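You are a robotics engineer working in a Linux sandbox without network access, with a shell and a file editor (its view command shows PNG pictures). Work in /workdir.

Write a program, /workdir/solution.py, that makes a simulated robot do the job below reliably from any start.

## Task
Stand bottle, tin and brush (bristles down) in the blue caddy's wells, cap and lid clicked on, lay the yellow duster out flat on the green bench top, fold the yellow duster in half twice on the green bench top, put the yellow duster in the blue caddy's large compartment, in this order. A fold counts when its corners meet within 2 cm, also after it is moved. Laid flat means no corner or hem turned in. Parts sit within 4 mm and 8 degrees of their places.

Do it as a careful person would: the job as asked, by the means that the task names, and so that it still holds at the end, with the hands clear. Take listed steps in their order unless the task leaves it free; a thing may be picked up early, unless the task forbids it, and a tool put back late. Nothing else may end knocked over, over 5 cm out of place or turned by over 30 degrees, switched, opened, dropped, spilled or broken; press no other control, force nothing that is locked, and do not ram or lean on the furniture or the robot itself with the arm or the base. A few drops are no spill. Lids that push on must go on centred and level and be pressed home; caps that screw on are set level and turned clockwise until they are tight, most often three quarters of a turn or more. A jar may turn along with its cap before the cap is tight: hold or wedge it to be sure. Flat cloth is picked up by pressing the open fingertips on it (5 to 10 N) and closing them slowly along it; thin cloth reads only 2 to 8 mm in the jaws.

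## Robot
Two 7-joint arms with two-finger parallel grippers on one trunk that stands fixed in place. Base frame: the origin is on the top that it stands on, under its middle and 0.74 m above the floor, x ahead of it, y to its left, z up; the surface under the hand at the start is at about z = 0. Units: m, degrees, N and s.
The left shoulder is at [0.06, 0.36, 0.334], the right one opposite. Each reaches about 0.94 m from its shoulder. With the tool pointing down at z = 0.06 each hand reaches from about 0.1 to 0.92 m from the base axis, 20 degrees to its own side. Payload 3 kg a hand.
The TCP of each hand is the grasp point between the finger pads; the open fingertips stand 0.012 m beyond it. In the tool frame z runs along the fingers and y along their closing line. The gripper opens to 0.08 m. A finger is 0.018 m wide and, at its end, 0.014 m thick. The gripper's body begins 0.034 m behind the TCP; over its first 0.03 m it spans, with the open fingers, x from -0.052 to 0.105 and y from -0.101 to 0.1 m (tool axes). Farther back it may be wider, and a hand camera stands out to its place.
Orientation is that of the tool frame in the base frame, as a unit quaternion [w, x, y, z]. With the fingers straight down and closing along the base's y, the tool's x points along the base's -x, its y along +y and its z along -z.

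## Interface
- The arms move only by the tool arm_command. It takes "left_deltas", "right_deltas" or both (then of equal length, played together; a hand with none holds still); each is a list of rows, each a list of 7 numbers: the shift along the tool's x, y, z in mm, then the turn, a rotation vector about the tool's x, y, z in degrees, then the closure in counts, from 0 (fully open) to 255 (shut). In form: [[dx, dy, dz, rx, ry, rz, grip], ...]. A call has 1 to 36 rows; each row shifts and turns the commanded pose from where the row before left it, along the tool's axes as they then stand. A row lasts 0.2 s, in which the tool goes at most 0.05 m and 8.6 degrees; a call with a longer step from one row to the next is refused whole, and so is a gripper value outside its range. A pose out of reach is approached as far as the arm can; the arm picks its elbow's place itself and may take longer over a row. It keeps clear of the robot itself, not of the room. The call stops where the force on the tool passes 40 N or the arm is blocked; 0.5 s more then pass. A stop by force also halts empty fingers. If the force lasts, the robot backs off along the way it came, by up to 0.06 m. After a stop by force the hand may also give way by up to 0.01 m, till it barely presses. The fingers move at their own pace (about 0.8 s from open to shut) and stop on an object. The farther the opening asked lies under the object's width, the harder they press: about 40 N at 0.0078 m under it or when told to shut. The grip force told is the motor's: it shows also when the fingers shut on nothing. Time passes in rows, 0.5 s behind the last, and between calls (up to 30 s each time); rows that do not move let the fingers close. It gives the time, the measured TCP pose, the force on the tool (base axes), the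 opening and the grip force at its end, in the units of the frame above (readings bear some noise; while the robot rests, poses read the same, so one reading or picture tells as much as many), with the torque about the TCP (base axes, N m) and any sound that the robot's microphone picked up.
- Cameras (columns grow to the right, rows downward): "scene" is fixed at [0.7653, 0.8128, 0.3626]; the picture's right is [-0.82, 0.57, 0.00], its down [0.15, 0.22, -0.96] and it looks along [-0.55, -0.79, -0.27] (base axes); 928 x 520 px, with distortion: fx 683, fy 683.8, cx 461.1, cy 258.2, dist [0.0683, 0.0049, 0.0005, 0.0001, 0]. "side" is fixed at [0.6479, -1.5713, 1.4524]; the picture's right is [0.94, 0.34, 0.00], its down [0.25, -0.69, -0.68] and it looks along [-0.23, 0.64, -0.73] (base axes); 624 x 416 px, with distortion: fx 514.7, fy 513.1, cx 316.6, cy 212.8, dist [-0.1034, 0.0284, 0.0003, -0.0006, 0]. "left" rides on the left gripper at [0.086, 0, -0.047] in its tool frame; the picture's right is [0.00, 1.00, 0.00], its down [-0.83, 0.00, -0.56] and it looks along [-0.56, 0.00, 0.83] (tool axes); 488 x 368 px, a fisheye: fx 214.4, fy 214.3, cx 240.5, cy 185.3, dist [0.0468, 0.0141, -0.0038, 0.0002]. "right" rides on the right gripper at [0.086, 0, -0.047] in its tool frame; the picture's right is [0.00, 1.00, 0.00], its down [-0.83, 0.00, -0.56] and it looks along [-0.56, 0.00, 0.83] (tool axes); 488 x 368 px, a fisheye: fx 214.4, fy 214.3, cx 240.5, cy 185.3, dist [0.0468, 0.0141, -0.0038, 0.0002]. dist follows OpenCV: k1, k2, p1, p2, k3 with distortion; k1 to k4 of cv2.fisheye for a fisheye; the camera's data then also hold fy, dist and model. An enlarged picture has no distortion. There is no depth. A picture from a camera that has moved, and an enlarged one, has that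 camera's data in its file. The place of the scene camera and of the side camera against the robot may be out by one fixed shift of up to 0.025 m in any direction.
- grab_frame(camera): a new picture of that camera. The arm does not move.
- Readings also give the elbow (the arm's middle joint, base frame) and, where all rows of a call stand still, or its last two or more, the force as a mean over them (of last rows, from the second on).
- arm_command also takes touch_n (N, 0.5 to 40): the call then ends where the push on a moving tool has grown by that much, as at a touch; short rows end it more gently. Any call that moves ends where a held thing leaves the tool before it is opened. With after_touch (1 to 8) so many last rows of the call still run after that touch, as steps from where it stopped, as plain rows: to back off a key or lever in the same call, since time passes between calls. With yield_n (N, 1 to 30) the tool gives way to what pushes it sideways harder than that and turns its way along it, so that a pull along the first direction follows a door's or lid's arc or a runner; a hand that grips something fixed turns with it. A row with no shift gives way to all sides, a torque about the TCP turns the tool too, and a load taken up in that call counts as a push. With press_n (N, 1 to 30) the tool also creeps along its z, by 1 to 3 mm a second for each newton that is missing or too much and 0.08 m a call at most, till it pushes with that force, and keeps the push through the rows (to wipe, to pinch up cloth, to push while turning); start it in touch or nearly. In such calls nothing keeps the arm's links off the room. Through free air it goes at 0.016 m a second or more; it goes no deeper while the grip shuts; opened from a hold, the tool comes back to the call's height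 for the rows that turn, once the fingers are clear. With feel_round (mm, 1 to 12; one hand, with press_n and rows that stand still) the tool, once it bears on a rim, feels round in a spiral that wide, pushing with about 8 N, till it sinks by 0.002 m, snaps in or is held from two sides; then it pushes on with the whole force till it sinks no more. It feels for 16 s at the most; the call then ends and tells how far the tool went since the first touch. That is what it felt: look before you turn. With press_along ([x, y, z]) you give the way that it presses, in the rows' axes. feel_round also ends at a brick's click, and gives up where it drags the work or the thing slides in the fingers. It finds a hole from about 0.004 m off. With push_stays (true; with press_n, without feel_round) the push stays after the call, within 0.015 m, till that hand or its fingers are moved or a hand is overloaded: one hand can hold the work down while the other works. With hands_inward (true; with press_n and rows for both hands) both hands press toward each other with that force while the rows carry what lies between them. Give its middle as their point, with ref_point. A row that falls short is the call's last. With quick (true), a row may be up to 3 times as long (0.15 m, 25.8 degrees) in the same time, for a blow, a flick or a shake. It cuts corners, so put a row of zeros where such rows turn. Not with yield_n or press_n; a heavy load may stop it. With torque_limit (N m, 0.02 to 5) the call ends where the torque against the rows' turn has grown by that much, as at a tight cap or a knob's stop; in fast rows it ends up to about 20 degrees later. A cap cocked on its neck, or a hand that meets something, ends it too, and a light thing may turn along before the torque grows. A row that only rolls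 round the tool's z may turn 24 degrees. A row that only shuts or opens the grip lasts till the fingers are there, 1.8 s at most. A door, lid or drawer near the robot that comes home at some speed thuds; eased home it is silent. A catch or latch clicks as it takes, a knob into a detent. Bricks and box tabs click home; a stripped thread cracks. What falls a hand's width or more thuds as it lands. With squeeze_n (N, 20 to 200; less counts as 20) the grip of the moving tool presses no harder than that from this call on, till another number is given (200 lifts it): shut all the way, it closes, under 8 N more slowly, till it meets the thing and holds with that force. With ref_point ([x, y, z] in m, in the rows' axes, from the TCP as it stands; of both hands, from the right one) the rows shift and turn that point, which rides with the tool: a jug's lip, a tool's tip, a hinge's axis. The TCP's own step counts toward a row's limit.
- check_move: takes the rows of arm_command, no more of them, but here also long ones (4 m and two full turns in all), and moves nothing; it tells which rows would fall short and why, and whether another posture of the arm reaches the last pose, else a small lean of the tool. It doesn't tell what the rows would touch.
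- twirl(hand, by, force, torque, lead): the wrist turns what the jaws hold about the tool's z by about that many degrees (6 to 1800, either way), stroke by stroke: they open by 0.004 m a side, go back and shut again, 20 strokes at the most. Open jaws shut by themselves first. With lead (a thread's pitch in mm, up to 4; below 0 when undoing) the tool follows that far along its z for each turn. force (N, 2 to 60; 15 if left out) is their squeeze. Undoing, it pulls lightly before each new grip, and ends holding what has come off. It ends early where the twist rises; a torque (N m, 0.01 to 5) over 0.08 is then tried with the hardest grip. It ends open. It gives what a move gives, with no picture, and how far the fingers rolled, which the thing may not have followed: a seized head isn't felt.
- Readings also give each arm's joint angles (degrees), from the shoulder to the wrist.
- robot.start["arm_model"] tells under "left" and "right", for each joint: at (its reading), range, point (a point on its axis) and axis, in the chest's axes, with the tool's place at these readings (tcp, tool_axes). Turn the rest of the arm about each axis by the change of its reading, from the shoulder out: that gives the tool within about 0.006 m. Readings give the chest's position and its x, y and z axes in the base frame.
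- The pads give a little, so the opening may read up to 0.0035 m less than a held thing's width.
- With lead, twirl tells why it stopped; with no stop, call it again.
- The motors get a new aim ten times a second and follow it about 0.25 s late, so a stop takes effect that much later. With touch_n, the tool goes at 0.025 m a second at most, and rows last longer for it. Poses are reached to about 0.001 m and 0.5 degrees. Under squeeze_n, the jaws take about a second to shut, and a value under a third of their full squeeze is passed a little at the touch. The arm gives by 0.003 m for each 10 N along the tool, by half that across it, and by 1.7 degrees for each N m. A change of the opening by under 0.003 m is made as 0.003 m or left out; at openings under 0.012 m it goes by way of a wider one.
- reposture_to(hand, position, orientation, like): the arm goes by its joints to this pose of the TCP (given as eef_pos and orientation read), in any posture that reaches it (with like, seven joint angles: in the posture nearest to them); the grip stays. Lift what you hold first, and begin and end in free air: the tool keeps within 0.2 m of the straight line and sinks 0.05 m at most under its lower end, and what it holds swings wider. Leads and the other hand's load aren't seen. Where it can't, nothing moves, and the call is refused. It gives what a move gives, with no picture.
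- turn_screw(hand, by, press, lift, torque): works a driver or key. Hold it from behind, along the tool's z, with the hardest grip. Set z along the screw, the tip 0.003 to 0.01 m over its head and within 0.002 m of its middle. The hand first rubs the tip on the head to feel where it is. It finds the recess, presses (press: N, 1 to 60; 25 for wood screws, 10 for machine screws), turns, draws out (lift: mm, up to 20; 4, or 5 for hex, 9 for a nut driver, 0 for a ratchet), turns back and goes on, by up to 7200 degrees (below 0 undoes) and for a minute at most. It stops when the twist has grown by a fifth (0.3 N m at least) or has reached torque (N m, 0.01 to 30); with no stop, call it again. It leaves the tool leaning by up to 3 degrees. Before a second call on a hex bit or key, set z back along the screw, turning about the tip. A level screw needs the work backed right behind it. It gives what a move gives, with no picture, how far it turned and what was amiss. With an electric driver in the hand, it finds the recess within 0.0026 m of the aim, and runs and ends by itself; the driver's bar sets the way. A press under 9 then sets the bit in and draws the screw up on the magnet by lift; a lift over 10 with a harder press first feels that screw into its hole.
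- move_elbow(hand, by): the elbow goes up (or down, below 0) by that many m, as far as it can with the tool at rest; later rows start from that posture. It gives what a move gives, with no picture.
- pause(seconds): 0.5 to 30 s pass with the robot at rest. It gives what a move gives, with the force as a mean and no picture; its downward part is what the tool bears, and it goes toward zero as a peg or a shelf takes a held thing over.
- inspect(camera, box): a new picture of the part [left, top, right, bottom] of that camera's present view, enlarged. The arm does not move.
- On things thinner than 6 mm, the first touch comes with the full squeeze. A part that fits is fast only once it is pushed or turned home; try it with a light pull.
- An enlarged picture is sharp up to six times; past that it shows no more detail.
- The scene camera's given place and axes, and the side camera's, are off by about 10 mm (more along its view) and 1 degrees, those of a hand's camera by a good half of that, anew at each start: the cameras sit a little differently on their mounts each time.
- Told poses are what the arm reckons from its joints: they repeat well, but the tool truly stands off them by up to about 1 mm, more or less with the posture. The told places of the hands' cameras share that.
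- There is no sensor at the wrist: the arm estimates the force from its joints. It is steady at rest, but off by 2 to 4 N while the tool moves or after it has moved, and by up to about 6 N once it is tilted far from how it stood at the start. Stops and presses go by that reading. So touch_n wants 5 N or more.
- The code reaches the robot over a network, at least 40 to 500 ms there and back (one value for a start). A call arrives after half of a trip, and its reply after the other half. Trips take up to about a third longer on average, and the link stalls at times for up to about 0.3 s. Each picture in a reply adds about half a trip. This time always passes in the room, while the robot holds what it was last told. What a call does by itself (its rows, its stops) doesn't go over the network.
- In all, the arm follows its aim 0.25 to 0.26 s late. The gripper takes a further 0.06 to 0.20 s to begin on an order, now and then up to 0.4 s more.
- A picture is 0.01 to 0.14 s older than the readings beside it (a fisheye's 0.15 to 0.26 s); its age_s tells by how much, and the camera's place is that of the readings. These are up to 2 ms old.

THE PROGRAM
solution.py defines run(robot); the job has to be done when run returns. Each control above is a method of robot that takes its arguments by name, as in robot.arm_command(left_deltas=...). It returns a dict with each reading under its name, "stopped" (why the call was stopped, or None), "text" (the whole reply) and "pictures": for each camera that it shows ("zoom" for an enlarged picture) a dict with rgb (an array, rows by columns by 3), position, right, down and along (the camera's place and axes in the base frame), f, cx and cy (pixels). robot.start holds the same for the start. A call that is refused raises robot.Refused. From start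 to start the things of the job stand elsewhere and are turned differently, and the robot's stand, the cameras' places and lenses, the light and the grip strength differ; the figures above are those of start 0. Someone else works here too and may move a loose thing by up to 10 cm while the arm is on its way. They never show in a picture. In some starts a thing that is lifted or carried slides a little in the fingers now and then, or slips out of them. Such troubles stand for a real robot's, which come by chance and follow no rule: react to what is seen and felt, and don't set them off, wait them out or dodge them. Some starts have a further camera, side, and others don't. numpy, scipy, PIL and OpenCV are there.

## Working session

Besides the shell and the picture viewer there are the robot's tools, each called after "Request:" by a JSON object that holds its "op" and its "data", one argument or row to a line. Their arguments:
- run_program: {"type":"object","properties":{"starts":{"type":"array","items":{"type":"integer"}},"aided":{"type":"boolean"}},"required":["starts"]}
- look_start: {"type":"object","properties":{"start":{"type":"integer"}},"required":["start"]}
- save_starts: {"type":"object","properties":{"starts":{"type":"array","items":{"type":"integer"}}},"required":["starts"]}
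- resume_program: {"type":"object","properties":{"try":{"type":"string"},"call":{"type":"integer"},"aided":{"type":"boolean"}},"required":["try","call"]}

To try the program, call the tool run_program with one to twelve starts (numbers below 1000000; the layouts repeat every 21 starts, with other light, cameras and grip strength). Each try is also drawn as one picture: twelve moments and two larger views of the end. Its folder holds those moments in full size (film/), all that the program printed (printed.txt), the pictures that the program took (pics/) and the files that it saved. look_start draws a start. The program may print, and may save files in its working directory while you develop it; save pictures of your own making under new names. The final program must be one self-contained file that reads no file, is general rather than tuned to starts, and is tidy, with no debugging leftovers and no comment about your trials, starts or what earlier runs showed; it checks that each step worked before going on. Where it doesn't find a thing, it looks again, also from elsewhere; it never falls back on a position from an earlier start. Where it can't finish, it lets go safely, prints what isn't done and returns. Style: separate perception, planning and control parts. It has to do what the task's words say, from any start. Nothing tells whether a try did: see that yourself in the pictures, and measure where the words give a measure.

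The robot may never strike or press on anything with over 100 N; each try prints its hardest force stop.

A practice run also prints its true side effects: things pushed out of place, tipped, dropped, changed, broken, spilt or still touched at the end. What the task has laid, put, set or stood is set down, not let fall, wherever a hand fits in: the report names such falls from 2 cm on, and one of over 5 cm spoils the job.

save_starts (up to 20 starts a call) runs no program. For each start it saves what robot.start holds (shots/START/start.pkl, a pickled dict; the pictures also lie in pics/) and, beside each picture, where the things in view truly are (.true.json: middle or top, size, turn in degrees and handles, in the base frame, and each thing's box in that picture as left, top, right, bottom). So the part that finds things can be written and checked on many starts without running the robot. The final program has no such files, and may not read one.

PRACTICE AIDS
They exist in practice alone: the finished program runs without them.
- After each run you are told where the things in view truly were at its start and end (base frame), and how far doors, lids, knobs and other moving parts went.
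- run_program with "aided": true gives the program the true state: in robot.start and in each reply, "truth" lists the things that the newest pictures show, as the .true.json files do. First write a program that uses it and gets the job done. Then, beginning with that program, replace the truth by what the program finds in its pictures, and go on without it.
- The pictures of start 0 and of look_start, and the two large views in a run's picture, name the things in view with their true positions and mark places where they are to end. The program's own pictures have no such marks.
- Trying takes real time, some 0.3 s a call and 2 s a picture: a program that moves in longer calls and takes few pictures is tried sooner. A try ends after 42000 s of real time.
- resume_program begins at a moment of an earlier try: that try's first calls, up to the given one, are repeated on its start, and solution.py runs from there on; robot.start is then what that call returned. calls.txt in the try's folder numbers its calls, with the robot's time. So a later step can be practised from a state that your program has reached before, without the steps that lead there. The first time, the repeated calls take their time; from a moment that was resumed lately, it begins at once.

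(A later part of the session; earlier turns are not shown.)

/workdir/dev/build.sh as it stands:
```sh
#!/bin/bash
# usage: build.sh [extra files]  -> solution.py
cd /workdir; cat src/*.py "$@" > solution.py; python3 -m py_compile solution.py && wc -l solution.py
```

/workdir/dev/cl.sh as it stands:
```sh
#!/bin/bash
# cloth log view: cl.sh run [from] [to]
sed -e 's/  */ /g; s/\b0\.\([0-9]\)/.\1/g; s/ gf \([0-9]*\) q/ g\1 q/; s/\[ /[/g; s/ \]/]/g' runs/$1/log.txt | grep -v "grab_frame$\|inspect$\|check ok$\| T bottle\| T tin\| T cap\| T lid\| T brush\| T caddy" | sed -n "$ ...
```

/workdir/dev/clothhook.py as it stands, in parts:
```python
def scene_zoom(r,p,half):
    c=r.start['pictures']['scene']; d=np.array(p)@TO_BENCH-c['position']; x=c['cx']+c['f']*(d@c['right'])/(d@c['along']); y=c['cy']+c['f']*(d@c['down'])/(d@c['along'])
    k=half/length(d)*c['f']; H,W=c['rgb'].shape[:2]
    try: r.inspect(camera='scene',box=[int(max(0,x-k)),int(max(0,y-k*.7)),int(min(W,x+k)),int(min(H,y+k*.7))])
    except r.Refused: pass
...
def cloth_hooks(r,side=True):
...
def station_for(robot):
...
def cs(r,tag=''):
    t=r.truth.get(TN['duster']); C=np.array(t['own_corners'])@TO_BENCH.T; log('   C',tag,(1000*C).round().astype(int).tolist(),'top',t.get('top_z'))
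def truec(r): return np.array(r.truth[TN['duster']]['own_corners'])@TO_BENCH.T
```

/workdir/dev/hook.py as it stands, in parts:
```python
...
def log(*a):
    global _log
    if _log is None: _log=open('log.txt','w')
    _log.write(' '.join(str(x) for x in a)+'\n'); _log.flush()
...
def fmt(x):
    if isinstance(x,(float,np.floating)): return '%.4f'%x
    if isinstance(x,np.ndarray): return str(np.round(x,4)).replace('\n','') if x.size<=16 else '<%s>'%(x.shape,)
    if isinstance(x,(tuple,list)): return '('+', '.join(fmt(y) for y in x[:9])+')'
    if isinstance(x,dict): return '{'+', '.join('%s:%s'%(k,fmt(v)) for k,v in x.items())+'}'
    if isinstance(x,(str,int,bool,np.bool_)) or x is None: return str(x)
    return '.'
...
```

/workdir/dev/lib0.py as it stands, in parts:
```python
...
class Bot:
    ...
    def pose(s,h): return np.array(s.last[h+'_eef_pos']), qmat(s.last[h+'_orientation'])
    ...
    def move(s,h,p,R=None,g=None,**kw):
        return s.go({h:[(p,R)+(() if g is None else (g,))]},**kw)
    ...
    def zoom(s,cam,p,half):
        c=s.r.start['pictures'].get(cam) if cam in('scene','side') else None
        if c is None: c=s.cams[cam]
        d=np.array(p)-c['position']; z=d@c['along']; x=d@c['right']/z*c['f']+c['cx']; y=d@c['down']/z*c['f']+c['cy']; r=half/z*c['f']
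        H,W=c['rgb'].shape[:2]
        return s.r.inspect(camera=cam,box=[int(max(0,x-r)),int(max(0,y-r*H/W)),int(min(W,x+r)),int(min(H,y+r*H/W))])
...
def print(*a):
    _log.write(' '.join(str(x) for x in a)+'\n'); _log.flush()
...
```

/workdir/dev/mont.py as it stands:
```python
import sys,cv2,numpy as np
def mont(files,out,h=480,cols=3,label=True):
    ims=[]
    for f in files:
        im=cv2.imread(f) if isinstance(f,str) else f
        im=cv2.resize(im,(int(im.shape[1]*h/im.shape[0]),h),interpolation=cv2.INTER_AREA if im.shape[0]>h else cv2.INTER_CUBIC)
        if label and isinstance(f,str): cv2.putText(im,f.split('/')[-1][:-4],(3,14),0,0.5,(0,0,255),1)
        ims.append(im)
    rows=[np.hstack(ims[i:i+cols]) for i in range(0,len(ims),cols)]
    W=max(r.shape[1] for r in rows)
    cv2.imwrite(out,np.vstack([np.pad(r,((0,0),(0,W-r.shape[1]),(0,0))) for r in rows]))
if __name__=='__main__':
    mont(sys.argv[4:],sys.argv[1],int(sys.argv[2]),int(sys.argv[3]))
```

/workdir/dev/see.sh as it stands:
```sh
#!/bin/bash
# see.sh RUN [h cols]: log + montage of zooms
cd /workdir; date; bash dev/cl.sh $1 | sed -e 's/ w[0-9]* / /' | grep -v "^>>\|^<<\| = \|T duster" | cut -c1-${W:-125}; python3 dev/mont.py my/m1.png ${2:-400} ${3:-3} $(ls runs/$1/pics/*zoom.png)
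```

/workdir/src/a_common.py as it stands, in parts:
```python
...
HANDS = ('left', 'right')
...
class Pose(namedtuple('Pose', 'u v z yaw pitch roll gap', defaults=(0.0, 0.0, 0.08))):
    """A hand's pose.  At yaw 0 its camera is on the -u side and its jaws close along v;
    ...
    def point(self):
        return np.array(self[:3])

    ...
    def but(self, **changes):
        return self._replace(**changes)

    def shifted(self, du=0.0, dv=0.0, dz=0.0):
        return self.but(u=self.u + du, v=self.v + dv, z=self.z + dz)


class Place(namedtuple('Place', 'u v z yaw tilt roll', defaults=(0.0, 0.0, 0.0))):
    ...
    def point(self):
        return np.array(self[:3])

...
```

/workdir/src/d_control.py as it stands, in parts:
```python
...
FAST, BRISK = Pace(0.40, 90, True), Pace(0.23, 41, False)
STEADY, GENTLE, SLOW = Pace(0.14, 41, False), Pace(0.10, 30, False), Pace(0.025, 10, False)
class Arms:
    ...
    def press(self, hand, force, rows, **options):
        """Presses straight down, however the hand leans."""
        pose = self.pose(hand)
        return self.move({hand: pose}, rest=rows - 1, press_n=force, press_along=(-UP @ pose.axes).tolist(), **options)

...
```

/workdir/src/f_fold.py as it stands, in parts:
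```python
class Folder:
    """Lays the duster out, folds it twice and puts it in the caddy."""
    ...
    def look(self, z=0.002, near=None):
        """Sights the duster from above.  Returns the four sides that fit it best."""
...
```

View /workdir/my/m1.png

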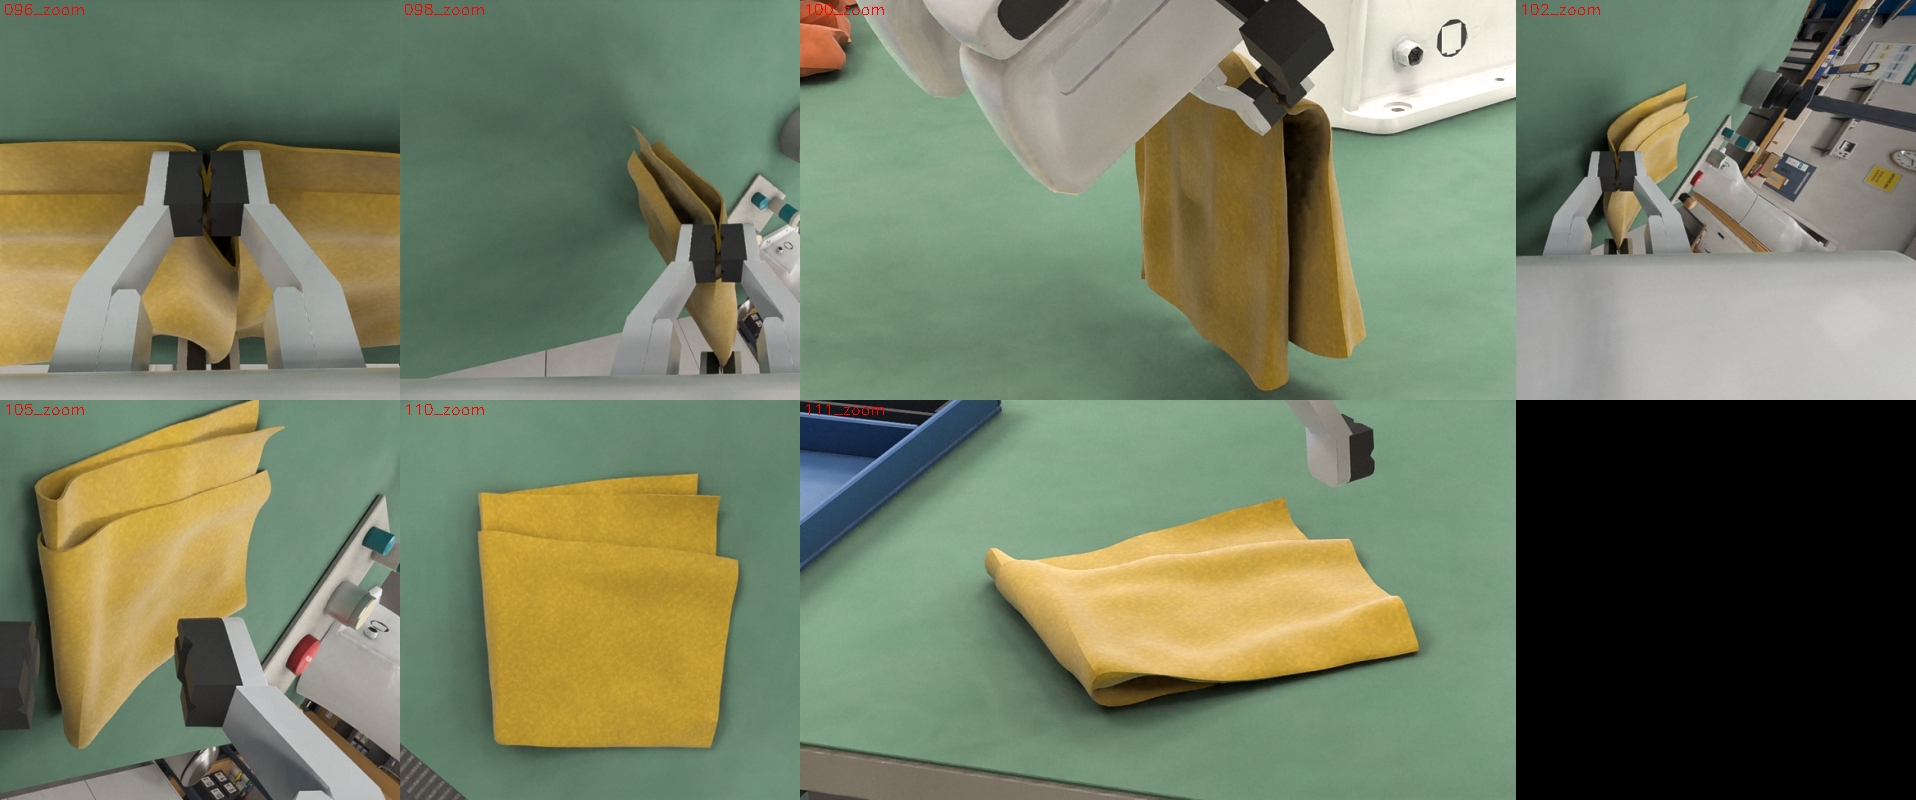

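```bash
cd /workdir; W=150 bash dev/see.sh 035_start8 400 4; grep "T duster" runs/035_start8/log.txt | tail -3; cat dev/x43.py dev/x44.py; tail -3 runs/035_start8/calls.txt
```

```text
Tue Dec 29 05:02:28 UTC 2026
 #1 t141.8 l [.0997 .5395 .2201] [-34.9 -0. -.3] F [0. 0. -0.] gap .0798 g0 q [-20 -18 28 155 13 42 -82]
 #1 t141.8 r [.2768 .3592 .3254] [132.6 20. -.1] F [1. -2. -1.] gap .0801 g0 q [49 14 2 99 -12 84 -33]
 PAIRS 01:7/8 02:300/300 03:297/297 12:296/296 13:293/294 23:5/5 open .5
 QUAD [[.17, .25], [.464, .25], [.472, .391], [.17, .394]] sides [294. 142. 302. 145.] dent 4 skew 5
{right:(.1829, .2816, .0170, 89.7614, 0, .0000, .0550), left:(.1824, .3822, .0189, -90.2386, -15, .0000, .0550)}
 #4 t148.3 l [.1823 .3811 .0597] [-90.4 -15.2 -.1] F [-1. 1. -0.] gap .0546 g0 q [129 -46 -115 147 -57 34 -72]
 #4 t148.3 r [.1832 .2807 .0601] [89.6 .3 .1] F [-1. -1. -1.] gap .0549 g0 q [57 23 1 135 -1 22 14]
 #5 t150.0 l [.1823 .3828 .0199] [-90.4 -15.2 -.2] F [-0. 0. -0.] gap .0546 g0 q [136 -49 -124 144 -64 31 -69]
 #5 t150.0 r [.1826 .2823 .0173] [89.7 -.1 0.] F [-0. 0. 1.] gap .0549 g0 q [57 30 1 133 -2 17 15]
 #6 t152.8 l [.203 .3808 .0161] [-90. -14.9 -.2] F [-2. 1. 10.] gap .0129 g0 q [139 -51 -124 141 -63 32 -68]
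 #6 t152.8 r [.2007 .2838 .0146] [90. -.6 -.1] F [-4. -0. 13.] gap .0126 g0 q [54 30 1 134 -2 16 12]
 #7 t154.6 l [.207 .3806 .0158] [-90. -14.8 -.1] F [-2. 1. 9.] gap .0064 g12 q [140 -51 -124 140 -63 32 -68]
 #7 t154.6 r [.2053 .2834 .0144] [90.2 -.5 .1] F [-4. 1. 8.] gap .0062 g8 q [54 30 1 134 -2 16 12]
 #9 t158.2 l [.3219 .3796 .1095] [-90.2 -14.9 -.2] F [-1. 0. 0.] gap .0042 g28 q [145 -53 -112 124 -49 48 -72]
 #9 t158.2 r [.3193 .2814 .1075] [90.2 -.3 -0.] F [-2. 3. -2.] gap .0059 g6 q [42 14 0 139 0 26 -2]
 #11 t161.4 l [.4132 .3797 .0551] [-90. -15. 0.] F [1. 0. 0.] gap .0042 g28 q [163 -64 -121 102 -49 51 -75]
 #11 t161.4 r [.4072 .282 .0541] [90.2 -.3 -0.] F [0. 2. 1.] gap .0059 g6 q [33 24 -1 135 1 21 -14]
 #13 t163.8 l [.4375 .3804 .025] [-90. -15. 0.] F [0. 1. 2.] gap .0045 g28 q [164 -75 -118 94 -59 57 -73]
 #13 t163.8 r [.4294 .2824 .0226] [90.2 -.7 -.1] F [-2. 1. 0.] gap .0039 g0 q [31 29 0 133 2 17 -17]
 #16 t167.4 l [.4668 .3804 .0243] [-90.2 -14.8 .4] F [-2. 3. 0.] gap .0599 g0 q [164 -91 -104 85 -76 71 -71]
 #16 t167.4 r [.4595 .2816 .0226] [90. -.8 .1] F [-1. 1. -1.] gap .0599 g0 q [28 30 -1 132 2 18 -20]
 #18 t169.9 l [.4665 .3804 .0695] [-90.1 -14.5 .3] F [-0. 1. 0.] gap .0602 g0 q [163 -85 -103 87 -70 72 -70]
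 #18 t169.9 r [.4591 .2821 .07] [90. -.8 .2] F [1. 2. -3.] gap .0599 g0 q [28 23 -1 133 1 23 -19]
 #20 t173.5 l [.0991 .5398 .2185] [-35.3 -.3 0.] F [-0. 1. 1.] gap .0801 g0 q [85 -66 -76 149 -66 77 -26]
 #20 t173.5 r [.2776 .3089 .3264] [132.1 20. -.2] F [-1. -0. -2.] gap .0801 g0 q [41 6 11 110 -12 81 -32]
 #21 t177.1 swing l [.1002 .5402 .2202] [-34.9 0. .2] F [-0. -1. -0.] gap .0801 g0 q [2 -16 5 154 2 42 -74]
 PAIRS 01:7/7 02:9/23 03:145/145 12:7/23 13:145/146 23:138/138 open .26
 QUAD [[.32, .256], [.459, .246], [.472, .392], [.332, .401]] sides [140. 147. 141. 145.] dent 4 skew 4
      T duster [[0.466, 0.251, 0.003], [0.462, 0.244, 0.001], [0.425, 0.25, 0.016], [0.349, 0.335, 0.017]] open 0.26 0.029
      T duster [[0.467, 0.25, 0.002], [0.464, 0.245, 0.001], [0.424, 0.249, 0.017], [0.349, 0.335, 0.017]] open 0.26 0.029
      T duster [[0.467, 0.25, 0.002], [0.462, 0.245, 0.001], [0.457, 0.25, 0.023], [0.35, 0.336, 0.017]] open 0.26 0.027
def truec(r): return np.array(r.truth[TN['duster']]['own_corners'])@TO_BENCH.T
def run(robot):
    try:
        r,st=station_for(robot); cloth_hooks(r,False); f=Folder(st); A=f.arms
        A.aim['left']=A.pose('left').but(yaw=-90); A.aim['right']=A.pose('right').but(yaw=90)
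        A.move({'left':A.pose('left').shifted(0,.05,.05)},BRISK); f.eye.look()
        for p,arc in ((.003,((.002,.005),(.005,.010),(.010,.015),(.018,.019))),(.007,((.002,.005),(.005,.010),(.010,.015),(.018,.019))),(.002,((.005,.004),(.010,.008),(.016,.012),(.024,.016)))):
            C=truec(r); e0,e1=min(C[2:,0]),max(C[2:,0]); a=2.0
            z0=.012+.054*np.sin(np.radians(a))-.001
            P=Pose(e0-.004+.04,.272,z0,90,0,a,.08); Q=P.but(u=e1+p+.04)
            z=lambda: f.eye.zoom(A.pose('right').point-[.03,.02,.005],.04)
            A.move({'right':[P.but(z=.03),P.shifted(dz=.004),P,P,Q.but(u=(P.u+Q.u)/2),Q]},GENTLE,rest=1); z(); cs(r,'pushed')
            base=A.pose('right'); base=base.but(z=base.z+.001)
            A.move({'right':[base.shifted(du,0,dz) for du,dz in arc[:2]]},SLOW,rest=1); z(); cs(r,'half')
            base=base.but(z=base.z-.001)
            A.move({'right':[base.shifted(du,0,dz) for du,dz in arc[2:]]},SLOW,rest=1); z(); cs(r,'up')
            A.move({'right':[A.pose('right').shifted(-.035,0,0)]},GENTLE,rest=1); f.eye.look(); cs(r,'off')
    except Exception: log(traceback.format_exc()); print('crash')
def run(robot):
    try:
        r,st=station_for(robot); cloth_hooks(r,False); f=Folder(st); A=f.arms
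        A.aim['left']=A.pose('left').but(yaw=-90); A.aim['right']=A.pose('right').but(yaw=90)
        A.move({'left':A.pose('left').shifted(0,.05,.05)},BRISK); f.eye.look()
        shallow=((.008,.002),(.014,.005),(.021,.009),(.028,.014),(.035,.019))
        for s,v,arc in ((1,.264,shallow),(-1,.272,shallow)):
            C=truec(r); E=C[2:,0] if s>0 else C[:2,0]; e0=E[np.argmin(s*E)]; a=2.0
            z0=.012+.054*np.sin(np.radians(a))-.001
            P=Pose(e0+s*(.04-.004),v,z0,90,0,s*a,.08); Q=P.shifted(s*.007)
            z=lambda: f.eye.zoom(A.pose('right').point-[s*.03,.02,.005],.04)
            A.move({'right':[P.but(z=.04)]},BRISK,rest=1)
            A.move({'right':[P.shifted(dz=.004),P,P]},GENTLE); 
            base=A.pose('right').shifted(s*.007); 
            A.move({'right':[base]+[base.shifted(s*du,0,dz+.001) for du,dz in arc[:3]]},SLOW,rest=1); z(); cs(r,'half')
            A.move({'right':[base.shifted(s*du,0,dz) for du,dz in arc[3:]]},SLOW,rest=1); z(); cs(r,'up')
            A.move({'right':[base.shifted(s*.039,0,.009)]},SLOW,rest=1); z(); cs(r,'down')
            if s>0:
                A.move({'right':[A.pose('right').shifted(-s*.045,0,0),A.pose('right').shifted(-s*.045,0,.03)]},GENTLE,rest=1); f.eye.look(); cs(r,'off')
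            else:
                p=A.pose('right')
                A.move({'right':[p.shifted(-s*(.08-g)/2).but(gap=g) for g in np.linspace(.07,.01,7)]},GENTLE,rest=1); f.eye.zoom(A.pose('right').point-[0,.02,.005],.04); cs(r,'closing')
                A.move({'right':[A.pose('right').but(gap=0).shifted(0.0003*(i%2)) for i in range(5)]},GENTLE); 
                A.move({'right':A.pose('right').shifted(-.03,0,.05)},GENTLE,rest=1); f.eye.zoom(A.pose('right').point-[0,.02,.005],.05); cs(r,'lift')
    except Exception: log(traceback.format_exc()); print('crash')
88 177.7 s grab_frame
89 178.6 s inspect
90 179.5 s inspect
```

View /workdir/my/m1.png

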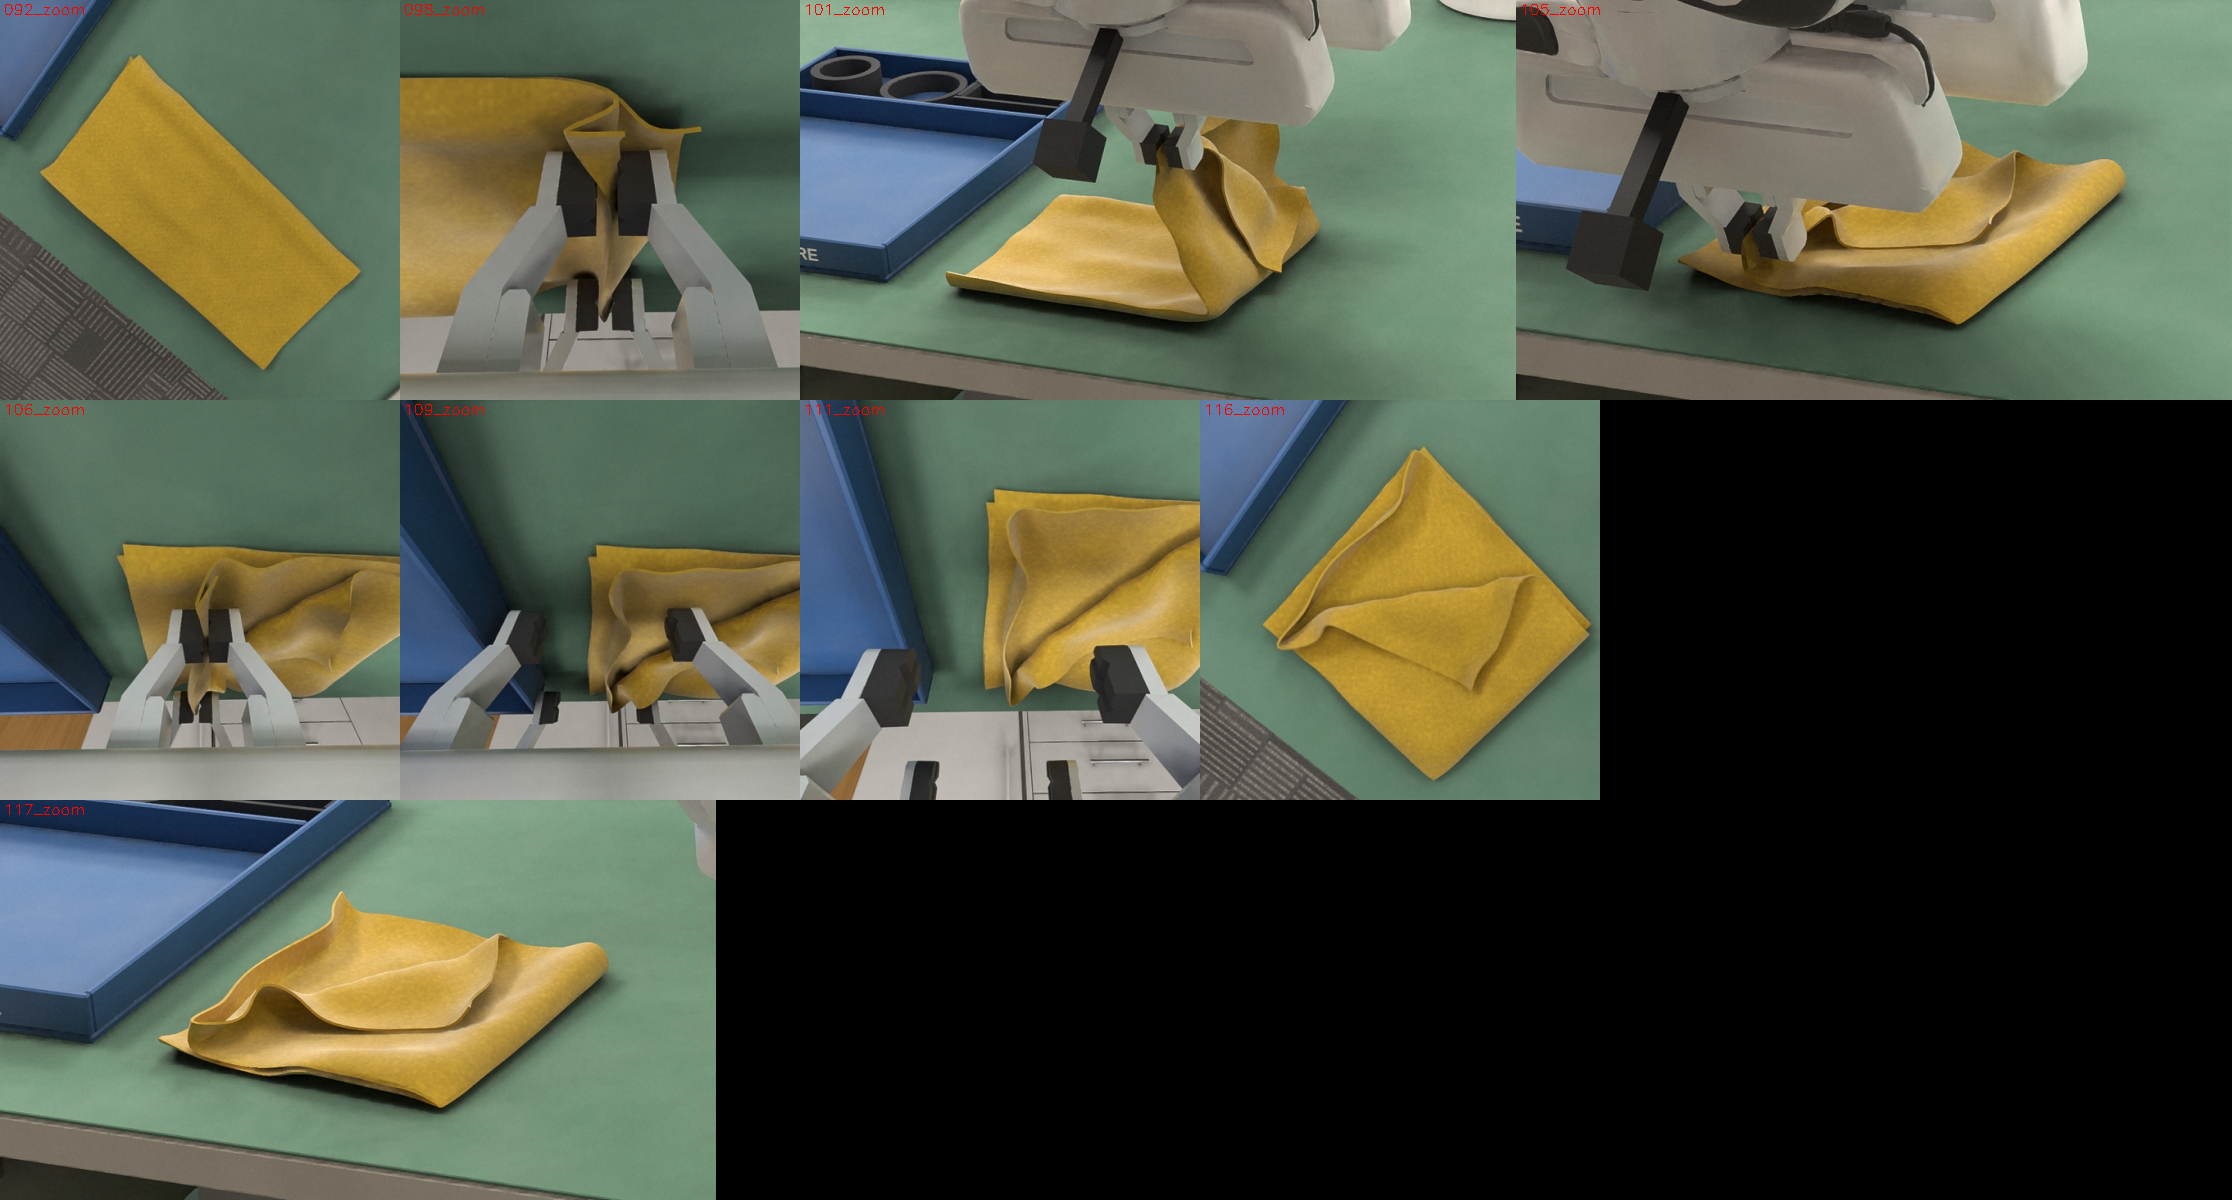

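```bash
cd /workdir; cat > dev/x49.py <<'EOF'
def run(robot):
    try:
        r,st=station_for(robot); cloth_hooks(r,False); f=Folder(st); A=f.arms
        A.aim['right']=A.pose('right').but(yaw=130)
        p=Pose(.428,.260,.05,90,5,0,0.0)
        A.move({'right':[p.but(z=.12),p]},FAST,rest=1); cs(r,'before'); z=lambda: (scene_zoom(r,[.45,.27,.012],.06))
        z()
        A.move({'right':[p.but(z=.023),p.but(u=.462,z=.021)]},GENTLE,rest=1); z(); cs(r,'stroked')
        A.move({'right':[p.but(u=.462,z=.05)]},GENTLE,rest=1); z(); cs(r,'lifted')
        A.move({'right':[p.but(z=.05),p.but(z=.023),p.but(u=.462,z=.021),p.but(u=.464,z=.016)]},GENTLE); A.press('right',12,12); z(); cs(r,'pressed')
        A.move({'right':[p.but(u=.462,z=.06)]},GENTLE,rest=1); z(); cs(r,'lifted')
        r.pause(seconds=5); z(); cs(r,'later')
    except Exception: log(traceback.format_exc()); print('crash')
EOF
bash dev/build.sh dev/hook.py dev/clothhook.py dev/x49.py
```

```text
1519 solution.py
```

Request:
{"op": "resume_program", "data": {
  "try": "035_start8",
  "call": 88,
  "aided": true
}}

```text
start 8: the program ran to its end; ended at 204 s after 13 calls; force stops 0; side effects: none; picture: runs/049_start8/film.png
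truly, at the start (base frame, m): spray bottle middle [0.05, 0.149, 0.051], turned 134.0 degrees; polish tin middle [0.136, 0.182, 0.025], turned 134.0 degrees; grille brush middle [0.241, 0.283, 0.025], turned 134.0 degrees; teal cap middle [0.106, 0.105, 0.02], turned 134.0 degrees; red lid middle [0.194, 0.238, 0.014], turned 134.0 degrees; yellow duster middle [0.354, -0.015, 0.019], its own corners [[0.332, -0.123, 0.001], [0.287, -0.022, 0.001], [0.302, -0.011, 0.013], [0.46, -0.025, 0.001]], 25% lying open; green bench top top [0.247, -0.177, 0.0], turned 135.0 degrees; blue caddy's large compartment top [0.636, -0.24, 0.004], turned 135.0 degrees; blue caddy middle [0.608, -0.269, 0.013], turned 135.0 degrees; care kit board middle [0.157, 0.203, 0.004], turned 134.0 degrees; side rail middle [0.476, -0.167, -0.172], turned -45.0 degrees
truly, at the end (base frame, m): spray bottle middle [0.05, 0.149, 0.051], turned 134.0 degrees; polish tin middle [0.136, 0.182, 0.025], turned 134.0 degrees; grille brush middle [0.241, 0.283, 0.025], turned 134.0 degrees; teal cap middle [0.106, 0.105, 0.02], turned 134.0 degrees; red lid middle [0.194, 0.238, 0.014], turned 134.0 degrees; yellow duster middle [0.509, -0.051, 0.005], its own corners [[0.507, -0.154, 0.002], [0.5, -0.155, 0.001], [0.506, -0.156, 0.012], [0.485, -0.01, 0.017]], 26% lying open; green bench top top [0.247, -0.177, 0.0], turned 135.0 degrees; blue caddy's large compartment top [0.637, -0.241, 0.004], turned 135.0 degrees; blue caddy middle [0.609, -0.269, 0.013], turned 135.0 degrees; side rail middle [0.476, -0.167, -0.172], turned -45.0 degrees; panel kit board middle [0.405, -0.238, -0.186], turned 135.0 degrees; end block middle [0.292, -0.026, -0.177], turned 135.0 degrees; cover nut middle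 [0.436, -0.24, -0.3], turned 135.0 degrees; care kit board middle [0.157, 0.203, 0.004], turned 134.0 degrees; cover nut middle [0.481, -0.286, -0.3], turned 135.0 degrees; release cover middle [0.458, -0.263, -0.329], turned 135.0 degrees
truly, parts that move: brown postal box left front ear turns from 90 (shut) to 0 (open) degrees: -0 at the start, -0 to -0 on the way, -0 at the end; brown postal box inner wall turns from 90 (shut) to 0 (open) degrees: 0 at the start, 0 to 0 on the way, 0 at the end; brown postal box wall top turns from 90 (shut) to 0 (open) degrees: -0 at the start, -0 to -0 on the way, -0 at the end
```

```bash
cd /workdir; bash dev/see.sh $(ls runs | tail -1) 400 3
```

```text
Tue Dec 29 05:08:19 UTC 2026
 #1 t180.3 r [.4286 .2599 .0503] [90. 5.2 .1] F [-0. 2. -2.] gap .0 g20 q [31 24 -1 135 -2 27 -13]
 C before [[467, 250, 2], [462, 245, 1], [457, 250, 23], [350, 336, 17]] top .027
 #3 t183.3 r [.4622 .2599 .0207] [90.1 4.8 -.1] F [-1. 1. -1.] gap .0 g20 q [27 29 -1 132 -2 24 -17]
 C stroked [[467, 250, 1], [463, 244, 1], [469, 248, 4], [350, 336, 17]] top .027
 #5 t185.8 r [.4616 .2599 .0498] [90. 5.2 .1] F [-0. 1. -2.] gap .0 g20 q [28 25 -2 133 -2 27 -17]
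 C lifted [[467, 250, 2], [462, 245, 1], [467, 249, 15], [350, 336, 17]] top .027
 #7 t189.3 r [.4644 .2602 .0171] [90. 4.6 -0.] F [-1. 0. 0.] gap .0 g20 q [26 30 -1 132 -3 23 -17]
 #8 t192.8 r [.4646 .2609 .0163] [90.1 4.4 -.2] F [-2. -2. 12.] gap .0 g20 q [26 30 -1 132 -2 23 -17]
 C pressed [[467, 251, 0], [464, 245, 2], [470, 248, 3], [350, 336, 17]] top .028
 #10 t195.5 r [.4614 .2594 .0548] [90.1 5.4 .1] F [0. 2. -2.] gap .0 g19 q [27 24 -1 133 -3 28 -16]
 C lifted [[467, 250, 2], [463, 244, 1], [468, 247, 12], [350, 336, 17]] top .027
 C later [[467, 250, 2], [463, 244, 1], [468, 247, 12], [350, 336, 17]] top .027
```

View /workdir/my/m1.png

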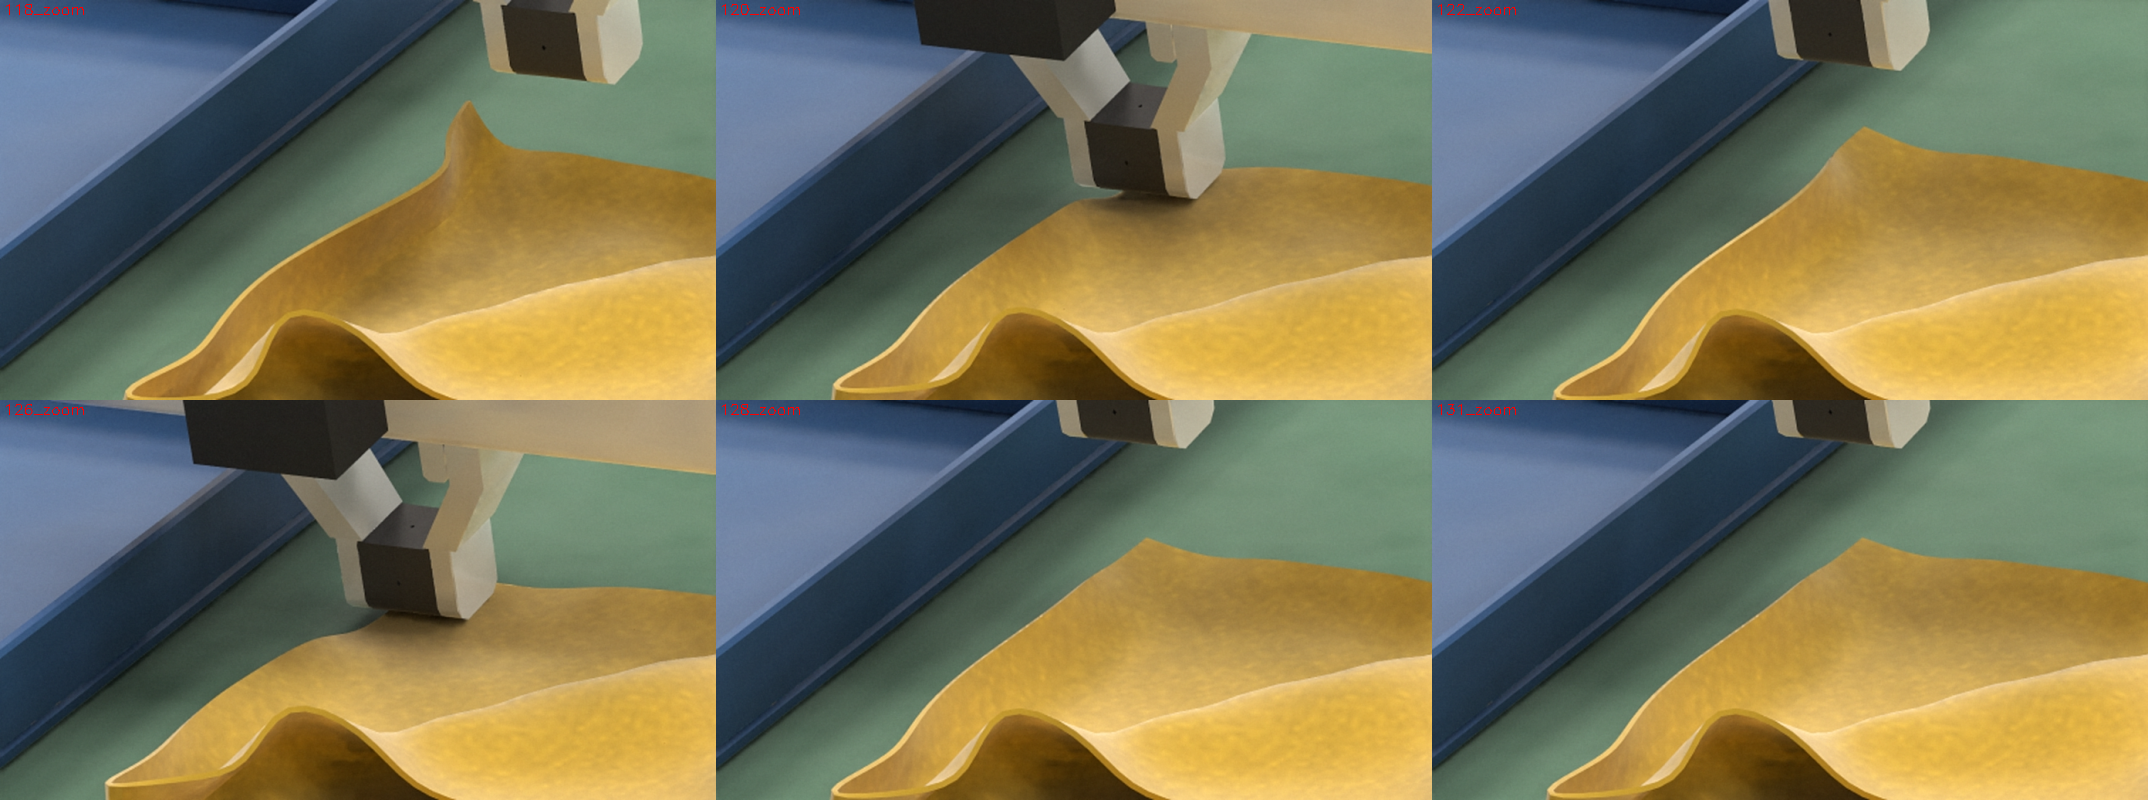

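```bash
cd /workdir; cat >> dev/clothhook.py <<'EOF'
def sweep(A,hands,inward,force,step=.007,last=.015):
    P={h:A.pose(h) for h in hands}; g0=max(p.gap for p in P.values()); gs=np.linspace(g0,last,int((g0-last)/step)+2)[1:]
    ok=A.move({h:[p]*3+[p.shifted(*(g0-g)/2*inward).but(gap=g) for g in gs] for h,p in P.items()},press_n=force)
    return ok and A.move({h:A.pose(h).but(gap=0.0).shifted(*(last-.005)/2*inward,0.001) for h in hands})
EOF
cat > dev/x50.py <<'EOF'
def run(robot):
    try:
        r,st=station_for(robot); cloth_hooks(r,False); f=Folder(st); A=f.arms
        A.aim['left']=A.pose('left').but(yaw=-90); A.aim['right']=A.pose('right').but(yaw=90)
        cs(r); C=truec(r); along=np.array([1.,0]); e=min(C[2:,0]); e2=max(C[2:,0]); ROLL=2.5; d=.036; gap=d+.006
        g={'right':Pose(e+d-gap/2,max(C[2:,1])+.010,.018,90,0,ROLL,gap),'left':Pose(.170+d-gap/2,.380,.019,-90,-10,-ROLL,gap)}; log(fmt(g))
        A.move({h:[p.but(z=.05),p] for h,p in g.items()},GENTLE); f.eye.zoom(A.pose('right').point-[0,0,.01],.04)
        sweep(A,HANDS,along,10); f.eye.zoom(A.pose('right').point,.04); cs(r,'shut')
        P={h:A.pose(h) for h in HANDS}; T={'right':np.array([.465-d+.005,g['right'].v-.003]),'left':np.array([.472-d+.005,.379])}
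        arc=[(.02,.03),(.11,.06),(.29,.095),(.5,.112),(.72,.095),(.9,.055),(1,.025)]
        path={h:[p.shifted(*s*(T[h]-p.point[:2])).but(z=z,roll=p.roll*(1-s)) for s,z in arc] for h,p in P.items()}
        A.move({h:p[:4] for h,p in path.items()},GENTLE); scene_zoom(r,[.34,.32,.05],.17); cs(r,'top')
        if truec(r)[3,2]<.06: return
        A.move({h:p[4:] for h,p in path.items()},GENTLE); f.eye.zoom(A.pose('right').point,.06); cs(r,'down')
        P={h:A.pose(h) for h in HANDS}
        A.move({h:[p.shifted(*g/2*along).but(gap=g) for g in (.015,.03,.045)] for h,p in P.items()},GENTLE); f.eye.zoom(A.pose('right').point,.06); cs(r,'open')
        A.move({h:A.pose(h).but(z=.06) for h in HANDS},GENTLE); scene_zoom(r,[.42,.32,.01],.11); cs(r,'free')
        A.move({h:[p.but(z=.06,gap=0).shifted(-.015),p.but(z=.06,gap=0).shifted(-.015),p.but(z=.024,gap=0).shifted(-.015),p.but(z=.023,gap=0).shifted(d-.012),p.but(z=.019,gap=0).shifted(d-.012)] for h,p in P.items()},GENTLE)
        A.move({h:A.pose(h) for h in HANDS},rest=8,press_n=8); cs(r,'iron')
        A.move({h:A.pose(h).but(z=.07) for h in HANDS},GENTLE); scene_zoom(r,[.42,.32,.01],.11); cs(r,'ironed')
        q=f.look(.009,np.array([.39,.32]))
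    except Exception: log(traceback.format_exc()); print('crash')
EOF
bash dev/build.sh dev/hook.py dev/clothhook.py dev/x50.py
```

```text
1532 solution.py
```

Request:
{"op": "resume_program", "data": {
  "try": "035_start8",
  "call": 70,
  "aided": true
}}

```text
start 8: the program ran to its end; ended at 158 s after 6 calls; force stops 1, the hardest at 40 N; side effects: care cloth is still touched; picture: runs/050_start8/film.png
truly, at the start (base frame, m): spray bottle middle [0.05, 0.149, 0.051], turned 134.0 degrees; polish tin middle [0.136, 0.182, 0.025], turned 134.0 degrees; grille brush middle [0.241, 0.283, 0.025], turned 134.0 degrees; teal cap middle [0.106, 0.105, 0.02], turned 134.0 degrees; red lid middle [0.194, 0.238, 0.014], turned 134.0 degrees; yellow duster middle [0.354, -0.015, 0.019], its own corners [[0.332, -0.123, 0.001], [0.287, -0.022, 0.001], [0.302, -0.011, 0.013], [0.46, -0.025, 0.001]], 25% lying open; green bench top top [0.247, -0.177, 0.0], turned 135.0 degrees; blue caddy's large compartment top [0.636, -0.24, 0.004], turned 135.0 degrees; blue caddy middle [0.608, -0.269, 0.013], turned 135.0 degrees; care kit board middle [0.157, 0.203, 0.004], turned 134.0 degrees; side rail middle [0.476, -0.167, -0.172], turned -45.0 degrees
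truly, at the end (base frame, m): spray bottle middle [0.05, 0.149, 0.051], turned 134.0 degrees; polish tin middle [0.136, 0.182, 0.025], turned 134.0 degrees; grille brush middle [0.241, 0.283, 0.025], turned 134.0 degrees; teal cap middle [0.106, 0.105, 0.02], turned 134.0 degrees; red lid middle [0.194, 0.238, 0.014], turned 134.0 degrees; yellow duster middle [0.472, -0.018, 0.023], its own corners [[0.507, -0.151, 0.003], [0.5, -0.152, 0.001], [0.393, -0.041, 0.101], [0.422, 0.059, 0.006]], 33% lying open; green bench top top [0.247, -0.177, 0.0], turned 135.0 degrees; blue caddy's large compartment top [0.636, -0.24, 0.004], turned 135.0 degrees; end block middle [0.292, -0.026, -0.177], turned 135.0 degrees; side rail middle [0.476, -0.167, -0.172], turned -45.0 degrees; blue caddy middle [0.608, -0.269, 0.013], turned 135.0 degrees; end block middle [0.237, 0.029, -0.177], turned 135.0 degrees; care kit board middle [0.157, 0.203, 0.004], turned 134.0 degrees; panel kit board middle [0.405, -0.238, -0.186], turned 135.0 degrees; thumb nut middle [0.211, 0.098, -0.179], turned 135.0 degrees; brown postal box left front ear middle [0.113, 0.112, -0.193], turned to -0.0 degrees (shut 90.0, open 0.0)
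truly, parts that move: brown postal box left front ear turns from 90 (shut) to 0 (open) degrees: -0 at the start, -0 to -0 on the way, -0 at the end; brown postal box inner wall turns from 90 (shut) to 0 (open) degrees: 0 at the start, 0 to 0 on the way, 0 at the end; brown postal box wall top turns from 90 (shut) to 0 (open) degrees: -0 at the start, -0 to -0 on the way, -0 at the end
```

```bash
cd /workdir; bash dev/see.sh $(ls runs | tail -1) 400 4
```

```text
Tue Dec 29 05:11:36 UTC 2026
 C [[470, 254, 3], [467, 247, 1], [170, 248, 5], [173, 252, 4]] top .015
{right:(.1854, .2624, .0180, 90, 0, 2.5000, .0420), left:(.1850, .3800, .0190, -90, -10, -2.5000, .0420)}
 #1 t150.2 l [.1852 .3805 .0196] [-89.8 -10.3 -2.3] F [-0. 0. -0.] gap .0417 g0 q [140 -45 -126 145 -71 27 -60]
 #1 t150.2 r [.1855 .2634 .0181] [90.1 -0. 2.4] F [-1. 1. -0.] gap .042 g0 q [60 28 -2 137 -6 16 19]
 #3 t153.5 l [.1928 .3794 .0149] [-90. -9.8 -2.4] F [-0. 1. 3.] gap .0132 g0 q [142 -46 -127 144 -72 28 -59]
 #3 t153.5 r [.1923 .2642 .0148] [90.1 -.2 2.7] F [-1. 1. 1.] gap .0129 g0 q [60 28 -2 137 -6 15 18]
 STOP stopped in row 7 (left hand): the force on the tool passed its limit at 40 N (the readings are from 
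 C shut [[465, 252, 3], [461, 246, 1], [186, 251, 5], [191, 260, 8]] top .017
 #5 t157.2 l [.3169 .3794 .1115] [-90.1 -9.7 -1.] F [-1. -0. -0.] gap .0134 g0 q [146 -49 -112 126 -52 47 -69]
 #5 t157.2 r [.3133 .2614 .1114] [90.2 -.4 1.5] F [0. 1. -2.] gap .0148 g0 q [46 11 -3 143 -2 25 0]
 C top [[465, 252, 3], [461, 246, 1], [307, 249, 101], [257, 340, 6]] top .111
```

View /workdir/my/m1.png

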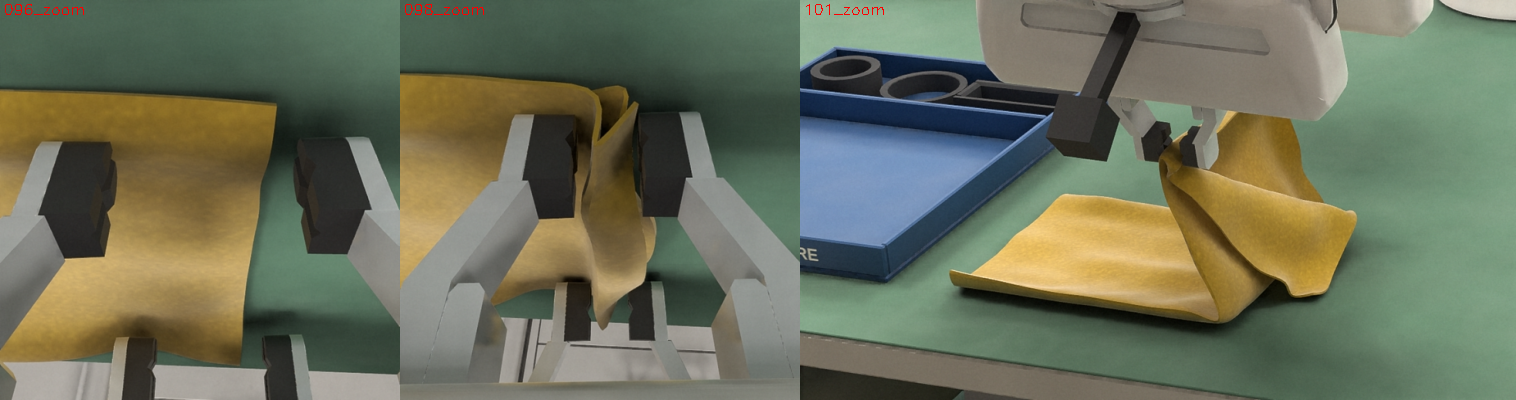

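```bash
cd /workdir; cat runs/050_start8/calls.txt | tail -7; cat > dev/x51.py <<'EOF'
def carry_over(f,r,T,along,d):
        A=f.arms; P={h:A.pose(h) for h in HANDS}
        arc=[(.02,.03),(.11,.06),(.29,.095),(.5,.112),(.72,.095),(.9,.055),(1,.025)]
        path={h:[p.shifted(*s*(T[h]-p.point[:2])).but(z=z,roll=p.roll*(1-s)) for s,z in arc] for h,p in P.items()}
        mid=np.mean(list(T.values()),axis=0)
        A.move({h:p[:4] for h,p in path.items()},GENTLE); scene_zoom(r,[*(mid-.1*along),.05],.17); cs(r,'top')
        if np.sort(truec(r)[:,2])[2]<.06: return
        A.move({h:p[4:] for h,p in path.items()},GENTLE); f.eye.zoom(A.pose('right').point,.06); cs(r,'down')
        P={h:A.pose(h) for h in HANDS}
        A.move({h:[p.shifted(*g/2*along).but(gap=g) for g in (.015,.03,.045)] for h,p in P.items()},GENTLE); f.eye.zoom(A.pose('right').point,.06); cs(r,'open')
        A.move({h:A.pose(h).but(z=.06) for h in HANDS},GENTLE); scene_zoom(r,[*mid,.01],.11); cs(r,'free')
        A.move({h:[p.but(z=z,gap=0).shifted(*s*along) for s,z in ((-.015,.06),(-.015,.06),(-.015,.024),(d-.012,.023),(d-.012,.019))] for h,p in P.items()},GENTLE)
        A.move({h:A.pose(h) for h in HANDS},rest=8,press_n=8); cs(r,'iron')
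        A.move({h:A.pose(h).but(z=.07) for h in HANDS},GENTLE); scene_zoom(r,[*mid,.01],.11); cs(r,'ironed')
        q=f.look(.009,mid-.04*along)
def run(robot):
    try:
        r,st=station_for(robot); cloth_hooks(r,False); f=Folder(st); A=f.arms
        A.aim['left']=A.pose('left').but(yaw=-90); A.aim['right']=A.pose('right').but(yaw=90)
        along=np.array([1.,0]); d=.036
        A.move({h:A.pose(h).but(gap=0.0) for h in HANDS},rest=2); f.eye.zoom(A.pose('right').point,.04); cs(r,'shut')
        carry_over(f,r,{'right':np.array([.463-d+.005,.260]),'left':np.array([.467-d+.005,.379])},along,d)
    except Exception: log(traceback.format_exc()); print('crash')
EOF
bash dev/build.sh dev/hook.py dev/clothhook.py dev/x51.py
```

```text
70 148.3 s arm_command
71 150.2 s arm_command
72 150.7 s inspect
73 153.5 s arm_command
74 154.0 s inspect
75 157.2 s arm_command
76 157.7 s inspect
1533 solution.py
```

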